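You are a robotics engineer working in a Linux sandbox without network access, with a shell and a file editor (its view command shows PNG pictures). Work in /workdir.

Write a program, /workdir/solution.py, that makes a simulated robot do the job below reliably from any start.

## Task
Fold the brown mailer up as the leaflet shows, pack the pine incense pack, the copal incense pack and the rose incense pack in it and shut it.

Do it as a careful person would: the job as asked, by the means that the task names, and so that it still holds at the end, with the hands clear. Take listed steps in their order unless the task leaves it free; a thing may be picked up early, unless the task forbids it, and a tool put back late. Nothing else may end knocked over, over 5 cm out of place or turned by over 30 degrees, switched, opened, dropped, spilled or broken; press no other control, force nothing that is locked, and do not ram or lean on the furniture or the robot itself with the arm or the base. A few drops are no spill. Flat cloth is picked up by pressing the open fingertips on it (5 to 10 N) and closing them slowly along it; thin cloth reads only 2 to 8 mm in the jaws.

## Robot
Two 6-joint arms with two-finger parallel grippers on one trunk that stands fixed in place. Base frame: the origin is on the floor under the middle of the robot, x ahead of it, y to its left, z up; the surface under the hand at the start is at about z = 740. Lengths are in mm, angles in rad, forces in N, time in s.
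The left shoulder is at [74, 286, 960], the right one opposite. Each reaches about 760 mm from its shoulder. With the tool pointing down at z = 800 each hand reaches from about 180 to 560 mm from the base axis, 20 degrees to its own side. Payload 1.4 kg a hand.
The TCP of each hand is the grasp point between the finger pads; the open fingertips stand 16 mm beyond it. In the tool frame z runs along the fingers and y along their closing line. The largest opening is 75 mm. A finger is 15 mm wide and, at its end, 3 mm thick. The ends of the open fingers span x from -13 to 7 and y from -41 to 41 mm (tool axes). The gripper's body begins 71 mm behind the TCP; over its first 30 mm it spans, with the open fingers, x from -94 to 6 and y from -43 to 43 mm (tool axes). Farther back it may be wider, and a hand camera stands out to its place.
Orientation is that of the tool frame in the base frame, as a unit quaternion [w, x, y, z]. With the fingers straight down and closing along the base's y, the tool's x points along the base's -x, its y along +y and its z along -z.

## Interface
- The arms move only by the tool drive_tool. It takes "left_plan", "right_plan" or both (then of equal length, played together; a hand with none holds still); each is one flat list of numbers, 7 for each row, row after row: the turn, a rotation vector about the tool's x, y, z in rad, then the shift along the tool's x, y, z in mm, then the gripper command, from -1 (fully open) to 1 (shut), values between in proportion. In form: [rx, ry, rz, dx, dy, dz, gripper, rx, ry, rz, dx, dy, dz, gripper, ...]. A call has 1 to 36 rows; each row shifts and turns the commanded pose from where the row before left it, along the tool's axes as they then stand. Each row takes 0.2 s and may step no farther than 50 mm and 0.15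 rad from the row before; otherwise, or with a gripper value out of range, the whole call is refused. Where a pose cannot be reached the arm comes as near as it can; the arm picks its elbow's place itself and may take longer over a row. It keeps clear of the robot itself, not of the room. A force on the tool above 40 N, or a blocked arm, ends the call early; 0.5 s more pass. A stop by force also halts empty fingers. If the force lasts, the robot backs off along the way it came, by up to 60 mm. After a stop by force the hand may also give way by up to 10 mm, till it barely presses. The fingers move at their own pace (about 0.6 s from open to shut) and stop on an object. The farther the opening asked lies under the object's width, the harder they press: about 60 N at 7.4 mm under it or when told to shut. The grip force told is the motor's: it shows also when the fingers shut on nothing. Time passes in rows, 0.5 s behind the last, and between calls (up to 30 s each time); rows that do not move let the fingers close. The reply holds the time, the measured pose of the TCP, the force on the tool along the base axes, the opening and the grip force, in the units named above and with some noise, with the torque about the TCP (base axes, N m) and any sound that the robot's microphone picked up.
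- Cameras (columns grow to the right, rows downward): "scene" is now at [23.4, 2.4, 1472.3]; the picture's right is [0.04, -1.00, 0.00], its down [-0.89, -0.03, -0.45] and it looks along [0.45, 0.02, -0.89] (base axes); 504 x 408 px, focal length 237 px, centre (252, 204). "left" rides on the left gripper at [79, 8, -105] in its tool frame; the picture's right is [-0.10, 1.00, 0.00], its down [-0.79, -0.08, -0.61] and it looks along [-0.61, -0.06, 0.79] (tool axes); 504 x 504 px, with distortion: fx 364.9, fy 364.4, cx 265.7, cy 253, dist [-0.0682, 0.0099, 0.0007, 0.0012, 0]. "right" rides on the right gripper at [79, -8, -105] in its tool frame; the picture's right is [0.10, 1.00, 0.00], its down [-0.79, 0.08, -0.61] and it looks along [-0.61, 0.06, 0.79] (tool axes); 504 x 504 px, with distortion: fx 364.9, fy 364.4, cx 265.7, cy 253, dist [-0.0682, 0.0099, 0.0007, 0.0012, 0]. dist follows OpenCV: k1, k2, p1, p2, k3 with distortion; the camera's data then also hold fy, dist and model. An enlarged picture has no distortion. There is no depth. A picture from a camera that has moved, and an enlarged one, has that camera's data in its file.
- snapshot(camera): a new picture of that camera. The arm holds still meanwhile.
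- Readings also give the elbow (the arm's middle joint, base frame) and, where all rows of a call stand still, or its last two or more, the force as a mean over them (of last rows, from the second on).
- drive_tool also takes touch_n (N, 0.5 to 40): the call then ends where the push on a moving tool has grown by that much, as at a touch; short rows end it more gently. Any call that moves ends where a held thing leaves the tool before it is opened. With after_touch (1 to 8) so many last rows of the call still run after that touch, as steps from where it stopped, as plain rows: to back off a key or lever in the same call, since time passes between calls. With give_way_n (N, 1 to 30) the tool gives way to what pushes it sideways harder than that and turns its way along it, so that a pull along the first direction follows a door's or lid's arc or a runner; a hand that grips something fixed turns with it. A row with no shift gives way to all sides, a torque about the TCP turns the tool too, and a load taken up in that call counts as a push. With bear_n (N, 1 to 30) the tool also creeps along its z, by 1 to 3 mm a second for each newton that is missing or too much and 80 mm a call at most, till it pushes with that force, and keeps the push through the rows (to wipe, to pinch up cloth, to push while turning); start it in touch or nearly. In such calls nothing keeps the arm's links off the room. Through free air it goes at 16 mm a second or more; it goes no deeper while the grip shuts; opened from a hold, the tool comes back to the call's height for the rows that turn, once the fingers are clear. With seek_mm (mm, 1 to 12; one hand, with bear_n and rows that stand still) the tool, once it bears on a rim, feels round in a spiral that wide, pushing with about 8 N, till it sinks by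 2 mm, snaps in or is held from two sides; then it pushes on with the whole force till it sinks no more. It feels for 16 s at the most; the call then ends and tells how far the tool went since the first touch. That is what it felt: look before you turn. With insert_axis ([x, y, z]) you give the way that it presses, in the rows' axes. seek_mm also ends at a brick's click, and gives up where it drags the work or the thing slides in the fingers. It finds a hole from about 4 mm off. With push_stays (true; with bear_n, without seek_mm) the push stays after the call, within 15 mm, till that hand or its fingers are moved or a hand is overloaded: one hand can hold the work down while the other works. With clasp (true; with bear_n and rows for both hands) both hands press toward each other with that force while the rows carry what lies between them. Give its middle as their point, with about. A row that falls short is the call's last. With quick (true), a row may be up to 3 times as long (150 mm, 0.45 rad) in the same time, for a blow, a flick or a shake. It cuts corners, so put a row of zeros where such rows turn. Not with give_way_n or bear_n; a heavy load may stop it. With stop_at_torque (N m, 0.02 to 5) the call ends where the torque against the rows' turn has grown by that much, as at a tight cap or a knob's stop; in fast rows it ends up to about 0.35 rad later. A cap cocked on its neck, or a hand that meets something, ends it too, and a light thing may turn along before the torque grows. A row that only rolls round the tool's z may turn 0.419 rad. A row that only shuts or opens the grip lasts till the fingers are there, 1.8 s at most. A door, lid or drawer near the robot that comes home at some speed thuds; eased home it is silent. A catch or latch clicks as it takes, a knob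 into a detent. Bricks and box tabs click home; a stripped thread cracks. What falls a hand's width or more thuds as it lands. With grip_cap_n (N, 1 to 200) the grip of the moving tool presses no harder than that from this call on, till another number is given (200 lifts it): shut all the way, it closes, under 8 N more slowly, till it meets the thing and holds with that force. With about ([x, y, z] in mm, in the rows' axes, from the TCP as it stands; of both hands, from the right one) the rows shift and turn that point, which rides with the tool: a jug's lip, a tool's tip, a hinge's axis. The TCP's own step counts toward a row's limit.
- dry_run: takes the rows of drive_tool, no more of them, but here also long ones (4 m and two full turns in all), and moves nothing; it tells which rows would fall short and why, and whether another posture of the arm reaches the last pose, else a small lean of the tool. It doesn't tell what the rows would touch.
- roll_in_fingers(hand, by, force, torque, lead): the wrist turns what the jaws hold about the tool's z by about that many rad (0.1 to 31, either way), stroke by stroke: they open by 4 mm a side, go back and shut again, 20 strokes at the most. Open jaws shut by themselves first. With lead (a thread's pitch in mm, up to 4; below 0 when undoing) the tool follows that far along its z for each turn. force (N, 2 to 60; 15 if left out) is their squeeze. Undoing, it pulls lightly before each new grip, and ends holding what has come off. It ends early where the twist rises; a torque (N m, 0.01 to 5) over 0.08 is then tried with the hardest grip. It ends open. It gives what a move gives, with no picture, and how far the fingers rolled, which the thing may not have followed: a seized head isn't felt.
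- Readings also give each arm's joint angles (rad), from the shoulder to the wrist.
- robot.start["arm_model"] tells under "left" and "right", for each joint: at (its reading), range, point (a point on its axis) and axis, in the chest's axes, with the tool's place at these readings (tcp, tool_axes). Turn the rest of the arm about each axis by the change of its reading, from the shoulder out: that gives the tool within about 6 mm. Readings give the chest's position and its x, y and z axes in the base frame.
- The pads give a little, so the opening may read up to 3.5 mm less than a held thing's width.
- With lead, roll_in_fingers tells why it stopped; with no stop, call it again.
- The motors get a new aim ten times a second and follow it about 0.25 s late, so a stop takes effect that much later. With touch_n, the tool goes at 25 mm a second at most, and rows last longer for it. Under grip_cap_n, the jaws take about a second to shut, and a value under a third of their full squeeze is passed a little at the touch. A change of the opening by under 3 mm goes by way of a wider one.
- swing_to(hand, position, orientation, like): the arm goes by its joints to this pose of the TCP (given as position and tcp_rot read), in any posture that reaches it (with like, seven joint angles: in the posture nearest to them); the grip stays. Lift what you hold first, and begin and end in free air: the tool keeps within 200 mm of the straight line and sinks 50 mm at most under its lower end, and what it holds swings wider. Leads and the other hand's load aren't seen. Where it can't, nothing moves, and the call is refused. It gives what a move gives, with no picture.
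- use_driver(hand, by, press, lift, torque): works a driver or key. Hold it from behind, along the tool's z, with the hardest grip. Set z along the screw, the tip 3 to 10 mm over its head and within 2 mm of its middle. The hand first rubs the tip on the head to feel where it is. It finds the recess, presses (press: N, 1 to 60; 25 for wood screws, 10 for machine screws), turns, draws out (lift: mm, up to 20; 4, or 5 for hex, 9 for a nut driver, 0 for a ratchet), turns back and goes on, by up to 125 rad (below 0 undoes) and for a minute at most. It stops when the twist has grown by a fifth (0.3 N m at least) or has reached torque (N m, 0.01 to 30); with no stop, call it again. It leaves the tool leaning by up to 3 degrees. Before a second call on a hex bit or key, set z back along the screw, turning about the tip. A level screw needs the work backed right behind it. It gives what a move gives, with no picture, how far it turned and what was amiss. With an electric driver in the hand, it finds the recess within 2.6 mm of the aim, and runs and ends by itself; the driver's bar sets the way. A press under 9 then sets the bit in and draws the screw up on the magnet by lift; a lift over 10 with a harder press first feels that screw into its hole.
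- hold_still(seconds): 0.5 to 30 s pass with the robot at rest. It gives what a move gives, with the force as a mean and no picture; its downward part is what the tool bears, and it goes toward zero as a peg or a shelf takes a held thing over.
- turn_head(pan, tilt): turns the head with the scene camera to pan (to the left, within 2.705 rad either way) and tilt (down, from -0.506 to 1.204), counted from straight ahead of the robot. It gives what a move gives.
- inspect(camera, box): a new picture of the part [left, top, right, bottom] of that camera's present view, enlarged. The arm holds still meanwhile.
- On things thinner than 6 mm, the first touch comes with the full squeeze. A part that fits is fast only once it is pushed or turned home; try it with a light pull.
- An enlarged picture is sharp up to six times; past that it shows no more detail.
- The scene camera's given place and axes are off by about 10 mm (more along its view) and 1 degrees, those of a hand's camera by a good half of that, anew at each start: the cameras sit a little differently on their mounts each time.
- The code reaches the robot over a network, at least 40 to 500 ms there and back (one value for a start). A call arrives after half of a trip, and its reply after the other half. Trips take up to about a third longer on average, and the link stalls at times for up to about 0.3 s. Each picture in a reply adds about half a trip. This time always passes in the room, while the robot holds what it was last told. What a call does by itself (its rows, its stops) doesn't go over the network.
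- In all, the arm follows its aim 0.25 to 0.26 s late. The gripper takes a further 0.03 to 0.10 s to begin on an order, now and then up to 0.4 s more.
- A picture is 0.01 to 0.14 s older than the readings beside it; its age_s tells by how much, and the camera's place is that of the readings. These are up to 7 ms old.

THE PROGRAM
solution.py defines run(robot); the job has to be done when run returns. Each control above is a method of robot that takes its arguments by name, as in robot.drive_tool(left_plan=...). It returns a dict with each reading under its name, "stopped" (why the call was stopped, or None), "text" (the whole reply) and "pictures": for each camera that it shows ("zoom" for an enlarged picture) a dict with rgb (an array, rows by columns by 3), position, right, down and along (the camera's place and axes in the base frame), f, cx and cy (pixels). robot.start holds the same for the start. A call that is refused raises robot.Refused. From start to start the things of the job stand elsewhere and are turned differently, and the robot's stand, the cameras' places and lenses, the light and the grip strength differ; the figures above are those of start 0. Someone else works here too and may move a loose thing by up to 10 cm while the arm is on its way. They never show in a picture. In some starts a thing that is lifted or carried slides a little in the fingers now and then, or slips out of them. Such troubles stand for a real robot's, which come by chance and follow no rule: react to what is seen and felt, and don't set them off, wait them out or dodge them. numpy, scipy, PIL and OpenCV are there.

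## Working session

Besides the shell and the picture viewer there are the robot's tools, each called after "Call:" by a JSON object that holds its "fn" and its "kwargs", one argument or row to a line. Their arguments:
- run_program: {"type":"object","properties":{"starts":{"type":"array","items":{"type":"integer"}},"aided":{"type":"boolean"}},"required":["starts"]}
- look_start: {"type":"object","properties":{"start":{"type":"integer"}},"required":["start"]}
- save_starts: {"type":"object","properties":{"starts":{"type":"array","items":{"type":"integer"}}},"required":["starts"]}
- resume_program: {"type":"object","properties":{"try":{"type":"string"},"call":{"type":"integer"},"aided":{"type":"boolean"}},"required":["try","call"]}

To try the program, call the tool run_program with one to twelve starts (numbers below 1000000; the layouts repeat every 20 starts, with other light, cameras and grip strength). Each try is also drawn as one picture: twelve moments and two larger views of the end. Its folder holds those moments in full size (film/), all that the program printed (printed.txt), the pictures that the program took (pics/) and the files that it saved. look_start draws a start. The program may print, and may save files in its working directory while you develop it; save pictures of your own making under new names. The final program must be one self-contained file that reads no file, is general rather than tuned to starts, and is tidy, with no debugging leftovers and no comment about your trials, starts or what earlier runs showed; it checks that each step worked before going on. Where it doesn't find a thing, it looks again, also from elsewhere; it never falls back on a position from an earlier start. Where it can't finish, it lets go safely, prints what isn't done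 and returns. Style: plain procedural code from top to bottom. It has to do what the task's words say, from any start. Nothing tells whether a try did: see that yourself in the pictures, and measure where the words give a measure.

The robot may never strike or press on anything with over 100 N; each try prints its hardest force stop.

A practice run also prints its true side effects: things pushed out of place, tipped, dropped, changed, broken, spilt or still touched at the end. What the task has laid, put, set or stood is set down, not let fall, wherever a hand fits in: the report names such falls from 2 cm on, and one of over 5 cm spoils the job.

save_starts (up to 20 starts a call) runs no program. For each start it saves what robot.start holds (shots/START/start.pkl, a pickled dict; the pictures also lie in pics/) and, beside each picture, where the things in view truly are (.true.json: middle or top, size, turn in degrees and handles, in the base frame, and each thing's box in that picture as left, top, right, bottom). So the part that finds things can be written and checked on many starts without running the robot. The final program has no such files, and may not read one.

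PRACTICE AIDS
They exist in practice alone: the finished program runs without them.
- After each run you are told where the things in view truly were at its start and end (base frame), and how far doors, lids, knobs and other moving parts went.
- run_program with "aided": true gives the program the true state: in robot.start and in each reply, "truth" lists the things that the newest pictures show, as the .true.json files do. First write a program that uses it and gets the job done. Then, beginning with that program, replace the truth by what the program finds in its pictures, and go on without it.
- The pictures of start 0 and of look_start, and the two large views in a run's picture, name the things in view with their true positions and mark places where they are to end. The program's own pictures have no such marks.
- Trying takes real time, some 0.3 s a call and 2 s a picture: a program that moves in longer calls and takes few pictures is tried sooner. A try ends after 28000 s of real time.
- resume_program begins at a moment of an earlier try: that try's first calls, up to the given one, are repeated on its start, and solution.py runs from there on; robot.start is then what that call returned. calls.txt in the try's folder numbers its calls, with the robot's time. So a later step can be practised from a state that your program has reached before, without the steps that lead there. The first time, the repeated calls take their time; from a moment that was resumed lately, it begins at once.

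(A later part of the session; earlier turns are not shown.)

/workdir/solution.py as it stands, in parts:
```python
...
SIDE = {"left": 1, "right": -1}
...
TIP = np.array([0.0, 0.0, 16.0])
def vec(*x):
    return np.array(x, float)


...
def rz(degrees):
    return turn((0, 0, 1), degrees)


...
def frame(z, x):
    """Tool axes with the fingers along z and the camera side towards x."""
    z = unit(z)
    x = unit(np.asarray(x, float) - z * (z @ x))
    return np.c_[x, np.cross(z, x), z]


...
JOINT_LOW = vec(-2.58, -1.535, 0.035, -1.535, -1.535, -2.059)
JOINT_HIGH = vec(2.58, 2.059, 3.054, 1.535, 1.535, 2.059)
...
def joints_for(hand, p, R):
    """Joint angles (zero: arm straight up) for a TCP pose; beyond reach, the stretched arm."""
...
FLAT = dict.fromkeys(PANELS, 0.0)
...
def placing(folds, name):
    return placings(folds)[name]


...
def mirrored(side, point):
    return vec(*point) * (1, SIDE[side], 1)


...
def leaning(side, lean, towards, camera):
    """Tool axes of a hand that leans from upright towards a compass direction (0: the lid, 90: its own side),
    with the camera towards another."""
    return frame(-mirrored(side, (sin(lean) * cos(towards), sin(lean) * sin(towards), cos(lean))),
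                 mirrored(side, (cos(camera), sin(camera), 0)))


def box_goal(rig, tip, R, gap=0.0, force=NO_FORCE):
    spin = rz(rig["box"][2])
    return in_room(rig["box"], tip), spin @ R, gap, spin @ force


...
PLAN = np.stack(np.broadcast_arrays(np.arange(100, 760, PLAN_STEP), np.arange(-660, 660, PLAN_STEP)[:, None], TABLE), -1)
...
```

```bash
cd /workdir && for s in 134 135 136; do echo "--- $s"; sed -n '/== folding the right wing/,$p' runs/075_start$s/debug.txt | grep -v "^   true\| aim \[" | sed -E 's/ (L|R)(fe|be|i|o|t)=[0-9.]+//g' | cut -c1-150 | head -24; done; grep -h "STOPPED\|!!" runs/075_start*/debug.txt | sed -E 's/[0-9]+s //; s/[0-9.]+/N/g' | cut -c1-110 | sort | uniq -c | sort -rn | head -20
```

```text
--- 134
== folding the right wing 746s call 418
      live F=82.4 Rw=132.3 | 375 3 741 yaw -93 tilt 0
   wing [-5.5  6.8  1.9] 8.2 F=82.5 LID=4.5 Rw=172.0 | 375 3 741 yaw -93 tilt 0
   locate [ 0.6 -2.2 -0.1] {'right wing': 75, 'back': 86, 'lid': -1} missed 0.000
== folding the right wing 778s call 435
      live F=82.6 Rw=127.3 | 375 2 741 yaw -93 tilt 0
   wing [-6.6  5.4  1.4] 7.9 F=82.6 LID=5.5 Rw=172.0 | 375 2 742 yaw -93 tilt 0
   locate [ 0.4 -0.7 -0.3] {'right wing': 77, 'back': 84, 'lid': -1} missed 0.000
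== folding the right wing 810s call 452
      live F=82.7 Rw=125.4 | 375 2 741 yaw -94 tilt 0
   wing [-6.8  6.   3. ] 7.9 F=82.9 LID=6.3 Rw=172.0 | 375 2 741 yaw -94 tilt 0
   locate [ 0.4 -1.3 -0.3] {'right wing': 84, 'back': 81, 'lid': -2} missed 0.000
== folding the left wing 843s call 469
      live F=83.0 Lw=122.4 LID=2.9 | 375 2 741 yaw -94 tilt 0
   wing [-7.4 -7.5  5.7] 7.4 F=83.0 Lw=172.0 LID=7.3 | 376 2 742 yaw -94 tilt 0
   locate [ 0.1  0.7 -0.3] {'left wing': 78, 'back': 83, 'lid': 0} missed 0.000
== folding the left wing 876s call 486
      live F=83.1 Lw=124.2 LID=0.7 | 376 2 741 yaw -94 tilt 0
   wing [-6.3 -6.6  2.5] 7.4 F=83.2 Lw=172.0 LID=6.4 | 376 2 742 yaw -94 tilt 0
   locate [ 0.5  0.1 -0.2] {'left wing': 80, 'back': 81, 'lid': -1} missed 0.000
== folding the left wing 908s call 503
      live F=83.0 Lw=125.0 LID=2.7 | 374 3 741 yaw -94 tilt 0
   wing [-5.9 -6.1  0.2] 7.7 F=83.0 Lw=172.0 LID=7.5 | 374 3 741 yaw -94 tilt 0
   locate [-2.   0.5  0. ] {'left wing': 80, 'back': 80, 'lid': -1} missed 0.000
--- 135
== folding the right wing 730s call 382
      live F=82.3 LID=0.7 Rw=129.5 | 381 2 741 yaw -94 tilt 0
   wing [-7.2  7.1  0.7] 7.8 F=82.4 LID=4.6 Rw=172.0 | 381 2 742 yaw -94 tilt 0
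   locate [ 1.1 -0.4  0.2] {'right wing': 86, 'back': 87, 'lid': -1} missed 0.000
== folding the left wing 765s call 399
      live F=83.1 Lw=128.7 | 378 3 741 yaw -95 tilt 0
   wing [-5.2 -6.3  2.3] 8.0 F=83.1 Lw=172.0 LID=5.4 | 378 3 741 yaw -95 tilt 0
   locate [-3.1  0.5 -0.9] {'left wing': 79, 'back': 83, 'lid': -1} missed 0.000
== folding the left wing 800s call 416
      live F=83.1 Lw=126.0 LID=1.5 | 376 4 741 yaw -95 tilt 0
   wing [-6.4 -5.5  2.2] 8.0 F=83.2 Lw=172.0 LID=7.1 | 376 4 741 yaw -95 tilt 0
   locate [-1.3  0.7 -0.3] {'left wing': 80, 'back': 80, 'lid': -2} missed 0.000
== folding the left wing 834s call 433
      live F=83.2 Lw=127.4 LID=0.9 | 374 4 741 yaw -95 tilt 0
   wing [-6.6 -4.6  1.8] 8.0 F=83.2 Lw=172.0 LID=8.7 | 374 4 742 yaw -95 tilt 0
   locate [-2.4  0.5 -0.4] {'left wing': 81, 'back': 80, 'lid': -2} missed 0.000
== folding the left wing 868s call 450
      live F=83.2 Lw=127.4 LID=2.1 | 373 5 741 yaw -96 tilt 0
   wing [-7.3 -5.2  2.1] 8.0 F=83.3 Lw=172.0 LID=8.5 TUCK=0.7 | 373 5 742 yaw -96 tilt 0
   locate [-1.5  0.7 -0.6] {'left wing': 82, 'back': 80, 'lid': -2} missed 0.000
== folding the left wing 902s call 467
      live F=83.3 Lw=128.4 LID=1.0 | 370 6 741 yaw -97 tilt 0
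   wing [-7.5 -5.3  3. ] 8.0 F=83.3 Lw=172.0 LID=9.1 TUCK=0.7 | 370 6 741 yaw -97 tilt 0
   locate [-2.4  0.6 -0.5] {'left wing': 83, 'back': 80, 'lid': -2} missed 0.000
--- 136
== folding the right wing 667s call 394
      live F=82.5 Rw=132.7 | 370 -7 741 yaw -94 tilt 0
   wing [-5.9  5.1  1.8] 8.0 F=82.6 LID=4.1 Rw=172.0 | 371 -7 741 yaw -94 tilt 0
   locate [ 0.4 -1.5 -0.2] {'right wing': 95, 'back': 87, 'lid': -2} missed 0.000
== folding the left wing 698s call 411
      live F=83.0 Lw=130.4 LID=0.8 | 371 -6 741 yaw -94 tilt 0
   wing [-6.  -7.4  6.8] 7.8 F=83.0 Lw=172.0 LID=6.1 | 371 -6 742 yaw -94 tilt 0
   locate [ 0.4  0.7 -0.2] {'left wing': 78, 'back': 85, 'lid': -2} missed 0.000
== folding the left wing 729s call 428
      live F=82.8 Lw=127.9 | 371 -6 741 yaw -94 tilt 0
   wing [-5.8 -6.2  6.2] 8.0 F=82.9 Lw=172.0 LID=6.3 | 371 -6 742 yaw -94 tilt 0
   locate [-0.1  0.3 -0.2] {'left wing': 79, 'back': 81, 'lid': -2} missed 0.000
== folding the left wing 760s call 445
      live F=82.9 Lw=127.7 LID=3.9 | 370 -5 742 yaw -95 tilt 0
   wing [-7.3 -5.   4. ] 8.2 F=82.9 Lw=172.0 LID=7.5 TUCK=1.1 | 370 -5 741 yaw -95 tilt 0
   locate [-0.5  0.4 -0.4] {'left wing': 80, 'back': 80, 'lid': -2} missed 0.000
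== folding the left wing 789s call 462
      live F=82.9 Lw=126.7 LID=2.9 | 371 -5 741 yaw -95 tilt 0
   wing [-7.8 -8.2  4.2] 7.6 F=82.9 Lw=172.0 LID=8.2 TUCK=1.0 | 371 -5 741 yaw -95 tilt 0
   locate [ 0.3  0.3 -0.2] {'left wing': 81, 'back': 80, 'lid': -2} missed 0.000
== folding the left wing 819s call 479
      live F=83.0 Lw=127.9 LID=2.9 | 370 -4 741 yaw -95 tilt 0
   wing [-8.  -6.1  5.1] 8.4 F=83.1 Lw=172.0 LID=7.7 TUCK=1.0 | 370 -4 741 yaw -95 tilt 0
   locate [-0.6  0.9 -0.5] {'left wing': 83, 'back': 80, 'lid': -2} missed 0.000
     27    !! heard: click
      4    !! right hand out of reach, approached as far as the arm can: row N (row N: the arm would meet the other ar
      2 STOPPED press_front out of reach, approached as far as the arm can: row N (row N: the arm would meet the other
      1 STOPPED press_front out of reach, approached as far as the arm can: row N (row N: the arm would meet the robot
      1 STOPPED lift_strip out of reach, approached as far as the arm can: row N (row N: the arm can't take that pose 
      1    !! right hand out of reach, approached as far as the arm can: row N (row N: the arm would meet the robot's 
      1    !! left hand out of reach, approached as far as the arm can: row N (row N: the arm can't take that pose fro
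```

```bash
cd /workdir && for s in 121 124 128 131 133 137; do echo "--- $s"; sed -n '/== folding the tuck/,$p' runs/075_start$s/debug.txt | grep -v "^   true\| aim \[\|   lid [678]\|cradle (\(14\|27\|45\|60\)" | sed -E 's/ (L|R)(fe|be|i|o|t)=[0-9.]+//g; s/np.float64//g' | cut -c1-135 | head -17; done
```

```text
--- 121
== folding the tuck flap 951s call 462
   tuck [-1.  -1.4  1.5] 2.0 Lw=83.7 LID=6.8 TUCK=19.5 | 382 0 742 yaw -94 tilt 0
   tuck [-3.8 -1.3  0.7] 2.0 Lw=83.7 LID=11.5 TUCK=59.6 | 379 3 741 yaw -97 tilt 0
   tuck [-2.5 -1.1 -4.3] 3.7 B=81.9 F=83.5 Lw=83.7 LID=14.0 TUCK=93.8 | 384 3 743 yaw -100 tilt 1
      live Lw=83.7 TUCK=47.5 | 377 2 741 yaw -97 tilt 0
   locate [-8.8  3.3 -3.9] {'tuck': 44, 'back': 84, 'lid': -3} missed 0.000
== lowering the lid 979s call 475
   cradle (8, 66) [ 2.4 -3.  -1.7] 66.0 B=82.0 F=83.5 Lw=83.7 LID=1.2 Rw=97.9 TUCK=47.5 | 377 2 741 yaw -97 tilt 0
   cradle (17, 98) [ 7.4  0.2 19.9] 66.3 B=82.0 F=83.5 Lw=93.9 LID=4.9 Rw=97.9 TUCK=72.4 | 377 2 741 yaw -97 tilt 0
   cradle (20, 116) [ 8.2  1.9 25.1] 47.9 B=82.0 F=83.5 Lw=97.1 LID=8.8 Rw=97.9 TUCK=108.0 | 377 3 741 yaw -98 tilt 0
   cradle (36, 120) [-5.4  0.5 22.7] 47.9 B=79.9 F=83.4 Lw=92.1 LID=28.2 Rw=97.9 TUCK=114.6 | 377 3 742 yaw -98 tilt 1
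   cradle (53, 119) [-17.  -10.1 -20.7] 48.6 F=83.4 Lw=92.1 LID=17.5 TUCK=63.9 | 400 -2 741 yaw -95 tilt 0
   lid 90 [-10.6  -9.3 -36.1] B=79.8 F=83.4 Lw=92.1 | 400 -2 741 yaw -95 tilt 0
      live F=83.4 Lw=92.1 LID=13.2 Rw=97.8 TUCK=49.8 | 400 -2 741 yaw -95 tilt 0
   locate [23.8 -4.8  1.8] {'back': 84, 'lid': 88} missed 0.001
== front {'front': (83.0), 'lid': (92.0)} 1017s call 495
   front [-33.4 -49.1  61.4] [-84.   83.8  22.3] B=79.7 F=83.3 Lw=92.1 LID=22.1 TUCK=63.9 | 412 -83 741 yaw -107 tilt 0
--- 124
== folding the tuck flap 825s call 430
   tuck [-3.1 -1.6  3. ] 2.2 B=80.3 Lw=86.4 LID=6.7 TUCK=21.0 | 378 -2 742 yaw -97 tilt 0
   tuck [-6.8 -1.4  2.8] 2.2 B=80.2 Lw=86.4 LID=13.0 TUCK=59.0 | 376 0 741 yaw -101 tilt 0
   tuck [-4.2 -0.4 -2.2] 3.8 B=82.1 F=83.5 Lw=86.4 LID=16.1 TUCK=91.7 | 381 0 744 yaw -103 tilt 1
      live Lw=86.4 LID=3.5 TUCK=46.3 | 373 1 741 yaw -100 tilt 0
   locate [-8.3  4.1 -4.6] {'tuck': 49, 'back': 85, 'lid': -1} missed 0.000
== lowering the lid 852s call 443
   cradle (8, 66) [ 2.3  0.1 -0.6] 66.0 B=81.5 F=83.4 Lw=86.4 LID=3.4 Rw=82.0 TUCK=46.3 | 373 1 741 yaw -100 tilt 0
   cradle (17, 98) [14.8 -5.  14. ] 66.2 B=81.7 F=83.4 Lw=86.4 LID=9.8 Rw=89.9 TUCK=48.3 | 373 1 741 yaw -100 tilt 0
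   cradle (20, 116) [25.3 -5.8 28. ] 48.0 B=82.0 F=83.4 Lw=86.4 LID=5.7 Rw=92.5 TUCK=46.7 | 367 1 741 yaw -98 tilt 0
   cradle (36, 120) [20.7 -5.4 28. ] 48.2 B=82.9 F=83.4 Lw=86.4 LID=12.9 Rw=80.7 TUCK=46.1 | 357 2 741 yaw -94 tilt 0
   cradle (53, 119) [18.6 -6.5 38.9] 49.9 B=82.9 F=83.3 Lw=86.4 LID=20.0 Rw=80.7 TUCK=46.1 | 357 2 741 yaw -94 tilt 0
   lid 90 [18.9 -9.6  6.9] B=90.9 F=83.0 Lw=86.4 LID=7.9 Rw=82.7 TUCK=79.1 | 345 2 742 yaw -97 tilt 0
      live B=90.8 F=83.0 Lw=86.4 LID=8.9 Rw=82.7 TUCK=46.4 | 331 7 741 yaw -97 tilt 0
   locate [-37.8   5.9   2.8] {'back': 61, 'lid': 88} missed 0.014
== front {'front': (79.0), 'lid': (64.0)} 886s call 463
   !! 900s right hand out of reach, approached as far as the arm can: row 2 (row 2: the arm would meet the robot's body; short by 19.0 
--- 128
== folding the tuck flap 836s call 435
   tuck [-2.9 -1.6  3.6] 2.2 B=79.9 Lw=86.6 LID=5.4 TUCK=19.6 | 377 -2 743 yaw -97 tilt 1
   tuck [-6.5 -2.5  3.4] 2.2 B=79.8 Lw=86.6 LID=8.4 TUCK=59.3 | 373 1 741 yaw -101 tilt 0
   tuck [-3.8 -0.9 -2.1] 4.0 B=79.9 F=83.2 Lw=86.6 LID=14.8 TUCK=90.9 | 378 2 744 yaw -103 tilt 1
      live Lw=86.6 LID=1.1 TUCK=45.9 | 371 2 741 yaw -100 tilt 0
   locate [-10.3   6.3  -4.9] {'tuck': 49, 'back': 84, 'lid': -6} missed 0.000
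== lowering the lid 864s call 448
   cradle (8, 66) [ 2.4 -0.7 -0.2] 65.9 B=79.9 F=83.2 Lw=86.6 LID=1.1 Rw=97.0 TUCK=45.9 | 371 2 741 yaw -100 tilt 0
   cradle (17, 98) [ 8.1 -0.2 19.3] 65.9 B=79.9 F=83.1 Lw=93.5 LID=6.1 Rw=97.0 TUCK=75.4 | 371 2 741 yaw -100 tilt 0
   cradle (20, 116) [ 9.   0.4 21.8] 47.9 B=79.9 F=83.1 Lw=95.4 LID=10.4 Rw=97.0 TUCK=111.3 | 371 2 741 yaw -101 tilt 0
   cradle (36, 120) [-12.8  -1.9  18.1] 47.5 F=83.1 Lw=91.5 LID=37.4 Rw=97.0 TUCK=114.6 | 371 2 742 yaw -101 tilt 0
   cradle (53, 119) [ -9.2  -7.3 -18.7] 48.6 F=83.1 Lw=91.4 LID=19.0 TUCK=64.5 | 398 -3 741 yaw -100 tilt 0
   lid 90 [ -5.4  -6.  -34.3] B=79.8 F=83.1 Lw=91.4 | 398 -3 741 yaw -100 tilt 0
      live F=83.1 Lw=91.4 LID=14.1 Rw=96.9 TUCK=50.0 | 398 -3 741 yaw -100 tilt 0
   locate [27.7 -6.2 -0.1] {'back': 83, 'lid': 88} missed 0.000
== front {'front': (82.0), 'lid': (49.0)} 900s call 468
   front [-33.7 -47.7  61.1] [-11.4  57.4  67.5] B=79.6 F=82.9 Lw=91.1 LID=21.1 TUCK=95.9 | 406 -75 742 yaw -110 tilt 0
--- 131
== folding the tuck flap 987s call 538
   tuck [-3.4 -1.7  4.7] 2.2 B=79.5 Lw=82.2 LID=7.2 TUCK=20.5 | 373 1 742 yaw -98 tilt 0
   tuck [-4.3 -1.7  5.3] 2.2 B=79.6 F=83.6 Lw=82.2 LID=20.1 TUCK=52.7 | 373 2 741 yaw -102 tilt 0
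   tuck [-1.   0.6  1.5] 3.7 B=79.7 F=83.5 Lw=83.9 LID=28.0 TUCK=83.4 | 379 1 745 yaw -105 tilt 2
      live Lw=84.0 LID=11.4 TUCK=41.3 | 370 2 741 yaw -101 tilt 0
   locate [-6.4  2.  -4.6] {'tuck': 45, 'back': 86, 'lid': 1} missed 0.000
== lowering the lid 1012s call 551
   cradle (8, 66) [ 2.4 -2.  -3.8] 65.5 B=79.7 F=83.4 Lw=84.0 LID=9.1 Rw=83.9 TUCK=42.0 | 371 3 741 yaw -101 tilt 0
   cradle (17, 98) [ 8.8  0.7 14.8] 65.5 B=79.7 F=83.4 Lw=98.1 LID=16.9 Rw=83.9 TUCK=48.9 | 371 3 741 yaw -101 tilt 0
   cradle (20, 116) [ 8.1  1.3 25.1] 48.8 B=79.7 F=83.4 Lw=102.8 LID=24.9 Rw=83.9 TUCK=42.5 | 368 5 742 yaw -103 tilt 0
   cradle (36, 120) [-11.    0.5  -6.9] 47.7 B=79.6 F=83.4 Lw=101.7 LID=91.9 TUCK=4.2 | 372 4 760 yaw -103 tilt 23
   cradle (53, 119) [-8.8 -0.9 -3.3] 48.5 B=79.4 F=83.3 Lw=101.3 LID=98.8 TUCK=3.5 | 372 4 759 yaw -103 tilt 22
   lid 90 [  2.8  -2.  -11.7] B=79.5 F=83.2 LID=106.0 TUCK=-30.6 | 399 -6 741 yaw -103 tilt 0
      live F=82.5 Lw=99.3 LID=73.4 Rw=89.3 TUCK=-3.7 | 398 -6 741 yaw -103 tilt 0
   locate [ 25.7 -11.2  -0.9] {'back': 80, 'lid': 88} missed 0.009
== front {'front': (82.0), 'lid': (67.0)} 1045s call 571
   front [-28.9 -51.9  61. ] [-11.5  53.8  70.1] B=79.5 F=82.3 Lw=99.3 LID=77.9 TUCK=5.4 | 412 -74 742 yaw -101 tilt 0
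--- 133
== folding the tuck flap 1051s call 517
   tuck [-3.6 -0.5  1.9] 2.3 B=78.9 F=83.2 Lw=82.0 LID=5.5 Rw=88.8 TUCK=22.2 | 396 -6 742 yaw -98 tilt 0
   tuck [-7.2 -0.8  3. ] 2.3 B=78.9 F=83.1 Lw=82.0 LID=13.6 Rw=88.8 TUCK=60.6 | 393 -4 741 yaw -101 tilt 0
   tuck [-6.1 -0.1 -1.2] 3.8 B=79.0 F=83.1 Lw=82.0 LID=18.3 Rw=88.8 TUCK=93.4 | 397 -4 743 yaw -103 tilt 1
      live B=79.1 F=83.0 Lw=82.0 LID=5.7 Rw=88.8 TUCK=47.5 | 391 -4 741 yaw -101 tilt 0
   locate [-7.   2.1 -4.4] {'tuck': 50, 'back': 83, 'lid': -1} missed 0.000
== lowering the lid 1080s call 530
   cradle (8, 66) [ 1.5 -0.4  1.1] 66.1 B=79.1 F=83.0 Lw=82.0 LID=5.7 Rw=88.8 TUCK=47.5 | 391 -4 741 yaw -101 tilt 0
   cradle (17, 98) [ 3.1  0.7 17.3] 66.1 B=79.1 F=83.0 Lw=98.7 LID=8.6 Rw=88.8 TUCK=82.0 | 391 -4 741 yaw -101 tilt 0
   cradle (20, 116) [ 3.1  2.3 19.4] 48.4 B=79.1 F=82.9 Lw=103.1 LID=14.8 Rw=88.8 TUCK=114.4 | 391 -4 741 yaw -102 tilt 0
   cradle (36, 120) [-18.9  -1.3   5.8] 48.1 F=82.9 Lw=102.0 LID=38.3 Rw=88.8 TUCK=114.2 | 398 -5 741 yaw -102 tilt 0
   cradle (53, 119) [-10.5  -8.9 -18.5] 48.1 F=82.8 Lw=101.5 LID=17.5 TUCK=65.8 | 414 -10 741 yaw -102 tilt 0
   lid 90 [ -5.6  -1.9 -28.2] F=82.8 Lw=100.6 TUCK=65.6 | 423 -11 741 yaw -106 tilt 0
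      live F=82.8 Lw=100.6 LID=15.6 Rw=88.8 TUCK=54.5 | 423 -11 741 yaw -106 tilt 0
   locate [32.5 -6.6 -4.1] {'back': 82, 'lid': 88} missed 0.000
== front {'front': (82.0), 'lid': (51.0)} 1115s call 550
   front [-41.8 -45.6  53.9] [-18.2  57.4  43.4] F=77.8 Lw=100.5 | 449 -22 741 yaw -117 tilt 0
--- 137
== folding the tuck flap 916s call 497
   tuck [-0.5 -2.7  3.2] 2.1 B=84.4 F=83.0 Lw=87.4 LID=4.7 Rw=82.3 TUCK=21.3 | 389 -6 742 yaw -97 tilt 0
   tuck [-2.  -3.2  2.8] 2.1 B=83.5 F=83.0 Lw=87.4 LID=13.2 Rw=82.3 TUCK=55.6 | 388 -4 741 yaw -101 tilt 0
   tuck [ 2.6 -0.6 -3.4] 3.5 B=83.6 F=83.0 Lw=87.4 LID=23.4 Rw=82.5 TUCK=83.5 | 396 -4 746 yaw -105 tilt 2
      live B=83.6 F=82.9 Lw=87.4 LID=9.0 Rw=82.7 TUCK=41.5 | 388 -4 741 yaw -101 tilt 0
   locate [-6.1  4.6 -6.5] {'tuck': 46, 'back': 88, 'lid': 0} missed 0.001
== lowering the lid 941s call 510
   cradle (8, 66) [ 6.7 -0.9  3.5] 65.8 B=83.6 F=82.9 Lw=87.4 LID=18.7 Rw=82.7 TUCK=58.0 | 388 -4 741 yaw -101 tilt 0
   cradle (17, 98) [-2.6  0.4  2.9] 65.8 B=84.6 F=82.8 Lw=87.4 LID=31.0 Rw=99.5 TUCK=80.6 | 388 -4 741 yaw -101 tilt 0
   cradle (20, 116) [-6.4  0.8  8.3] 48.3 B=84.7 F=82.8 Lw=87.6 LID=34.9 Rw=99.9 TUCK=86.8 | 390 -4 741 yaw -101 tilt 0
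   cradle (36, 120) [-1.1  3.5 -5.2] 47.9 B=84.5 F=82.7 Lw=88.5 LID=57.0 Rw=104.3 TUCK=97.2 | 394 -4 741 yaw -101 tilt 0
   cradle (53, 119) [9.3 2.  2.3] 47.2 B=85.6 F=82.5 Lw=88.5 LID=56.3 Rw=105.4 TUCK=114.2 | 395 -4 741 yaw -101 tilt 0
   lid 90 [13.   1.2 -1.6] B=90.7 F=78.8 Lw=89.1 LID=83.3 Rw=157.1 TUCK=33.6 | 395 -4 741 yaw -101 tilt 0
      live B=90.8 F=78.8 Lw=89.1 LID=45.7 Rw=95.6 TUCK=56.3 | 383 1 741 yaw -102 tilt 0
   locate [-5.6  4.1 -0.9] {'back': 89, 'lid': 88} missed 0.002
== front {'front': (79.0), 'lid': (94.0)} 975s call 530
   front [-34.4 -58.3  52.3] [-82.5  79.2  23.8] F=78.7 Lw=89.0 LID=67.9 Rw=93.5 TUCK=59.6 | 419 -66 741 yaw -96 tilt 0
```

```bash
cd /workdir
cat > t1.py <<'EOF'
import solution as S
from solution import *
def marg(hand,g):
    q=joints_for(hand,g[0]-g[1]@TIP,g[1]); m=np.minimum(q-JOINT_LOW,JOINT_HIGH-q); m[2]=min(m[2],q[2]-.3); return np.degrees(m.min()),m.argmin()+1
for bx,spin in ((384,-4),(384,-10),(384,-16),(400,-10),(370,-10)):
    rig={'box':vec(bx,0,spin)}
    print('box',bx,spin)
    for al in (55,63,70,76):
        out=[]
        for T,B in ((0,85),(30,82),(60,80),(90,80),(105,80),(120,80),(60,91)):
            R,t=placing(dict(FLAT,back=B,tuck=T),'tuck'); ax=R@rz(al)@frame((-1,0,0),(0,-1,0))
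            out.append('%3.0f/J%d'%marg('left',box_goal(rig,R@(250,66,1.5)+t,ax)))
        print('  tuck al',al,*out)
    for hand in SIDE:
      for lean in (55,63,70):
        out=[]
        for u,v in ((-10,200),(10,150),(10,104),(44,57),(52,57)):
            out.append('%3.0f/J%d'%marg(hand,box_goal(rig,mirrored(hand,(u,v,126)),leaning(hand,lean,90,270))))
        print('  wing',hand,lean,*out)
EOF
python3 t1.py
```

```text
box 384 -4
  tuck al 55  19/J6  20/J6  22/J6   9/J4 -14/J4 -32/J4  23/J6
  tuck al 63  19/J6  20/J6  22/J6  12/J4  -9/J4 -26/J4  23/J6
  tuck al 70  18/J5  19/J6  21/J5  14/J4  -4/J4 -21/J4  22/J5
  tuck al 76  12/J5  13/J5  15/J5  15/J5  -0/J4 -15/J4  15/J5
  wing left 55  30/J4  34/J5  28/J6  17/J6  17/J6
  wing left 63  25/J4  26/J5  25/J5  16/J6  16/J6
  wing left 70  17/J4  20/J5  18/J5  14/J6  14/J6
  wing right 55  34/J5  29/J6  14/J6   4/J6   4/J6
  wing right 63  27/J5  25/J5  14/J6   0/J6   1/J6
  wing right 70  21/J5  18/J5  12/J6  -6/J6  -5/J6
box 384 -10
  tuck al 55  21/J4  28/J6  28/J6  15/J4 -10/J4 -30/J4  28/J6
  tuck al 63  23/J4  24/J5  24/J5  18/J4  -5/J4 -25/J4  24/J5
  tuck al 70  18/J5  17/J5  17/J5  16/J5  -1/J4 -21/J4  16/J5
  tuck al 76  12/J5  11/J5  11/J5  10/J5   3/J4 -17/J4  10/J5
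  wing left 55  19/J4  29/J4  33/J5  26/J6  26/J6
  wing left 63  13/J4  24/J4  26/J5  25/J5  25/J5
  wing left 70   4/J4  17/J4  19/J5  18/J5  18/J5
  wing right 55  33/J5  18/J6   3/J6  -6/J6  -5/J6
  wing right 63  26/J5  19/J6   1/J6 -11/J6 -10/J6
  wing right 70  19/J5  18/J5  -5/J6 -18/J6 -17/J6
box 384 -16
  tuck al 55   7/J4  31/J5  28/J5  21/J4  -6/J4 -28/J4  27/J5
  tuck al 63   7/J4  23/J5  20/J5  18/J5  -2/J4 -25/J4  19/J5
  tuck al 70   4/J4  16/J5  13/J5  11/J5   1/J4 -24/J4  12/J5
  tuck al 76  -2/J4  11/J5   8/J5   5/J5   3/J4 -27/J4   6/J5
  wing left 55   8/J4  17/J4  28/J4  33/J5  32/J4
  wing left 63   0/J4  10/J4  23/J4  25/J5  25/J5
  wing left 70  -9/J4   1/J4  16/J4  19/J5  19/J5
  wing right 55  27/J6   7/J6  -8/J6 -15/J6 -14/J6
  wing right 63  25/J5   5/J6 -12/J6 -20/J6 -19/J6
  wing right 70  18/J5   1/J6 -19/J6 -27/J6 -26/J6
box 400 -10
  tuck al 55  17/J4  29/J6  29/J6  17/J4  -7/J4 -27/J4  29/J6
  tuck al 63  20/J4  24/J5  24/J5  21/J4  -2/J4 -22/J4  23/J5
  tuck al 70  18/J5  17/J5  16/J5  16/J5   2/J4 -18/J4  16/J5
  tuck al 76  12/J5  11/J5  10/J5  10/J5   5/J4 -15/J4  10/J5
  wing left 55  17/J4  26/J4  33/J5  27/J6  27/J6
  wing left 63  10/J4  21/J4  26/J5  25/J5  25/J5
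  wing left 70   2/J4  14/J4  19/J5  18/J5  18/J5
  wing right 55  33/J5  18/J6   4/J6  -5/J6  -5/J6
  wing right 63  26/J5  19/J6   1/J6 -10/J6  -9/J6
  wing right 70  19/J5  18/J6  -5/J6 -17/J6 -16/J6
box 370 -10
  tuck al 55  24/J4  28/J6  28/J6  12/J4 -13/J4 -33/J4  28/J6
  tuck al 63  25/J5  25/J5  24/J5  16/J4  -8/J4 -27/J4  24/J5
  tuck al 70  18/J5  17/J5  17/J5  16/J5  -3/J4 -23/J4  16/J5
  tuck al 76  12/J5  11/J5  11/J5  10/J5   0/J4 -20/J4  10/J5
  wing left 55  21/J4  31/J4  33/J5  25/J6  26/J6
  wing left 63  15/J4  26/J4  26/J5  25/J5  25/J5
  wing left 70   7/J4  19/J4  19/J5  18/J5  18/J5
  wing right 55  33/J5  19/J6   3/J6  -7/J6  -6/J6
  wing right 63  26/J5  20/J6   0/J6 -11/J6 -10/J6
  wing right 70  20/J5  18/J5  -5/J6 -18/J6 -17/J6
```

```bash
cd /workdir && ls && wc -l src/*.py
```

```text
__pycache__
cal0.py
clr.py
clrfit.py
cog.py
col.py
e.py
e_lid.py
ed.py
ef.py
fake.py
fk2.py
geo.py
hs.py
k0.py
kin.py
kp.py
lg.py
lp.py
lq.py
lt.py
mk.sh
mont.py
o1.txt
o2.txt
ov.py
p1.py
pics
pk.py
pk2.py
pk3.py
pk4.py
pk5.py
pk_samples.pkl
pl.py
plan.py
pm.py
ps.py
rect.py
room.py
runs
shots
solution.py
src
src_073
src_074
src_075
src_ctx11
start0
state
t.py
t1.py
t5.py
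t6.py
t7.py
tab.py
tipdbg.py
tipdbg2.py
tmp.png
tmp_kp.png
tmp_pk.png
tmp_room.png
tmp_tips.png
vis0.py
vt.py
   141 src/a_math.py
   235 src/b_see.py
   279 src/c_arm.py
    83 src/d_cal.py
   135 src/dev.py
   162 src/e_track.py
   455 src/f_fold.py
   115 src/g_packsee.py
   220 src/h_pack.py
   149 src/i_shut.py
   228 src/j_job.py
  2202 total
```

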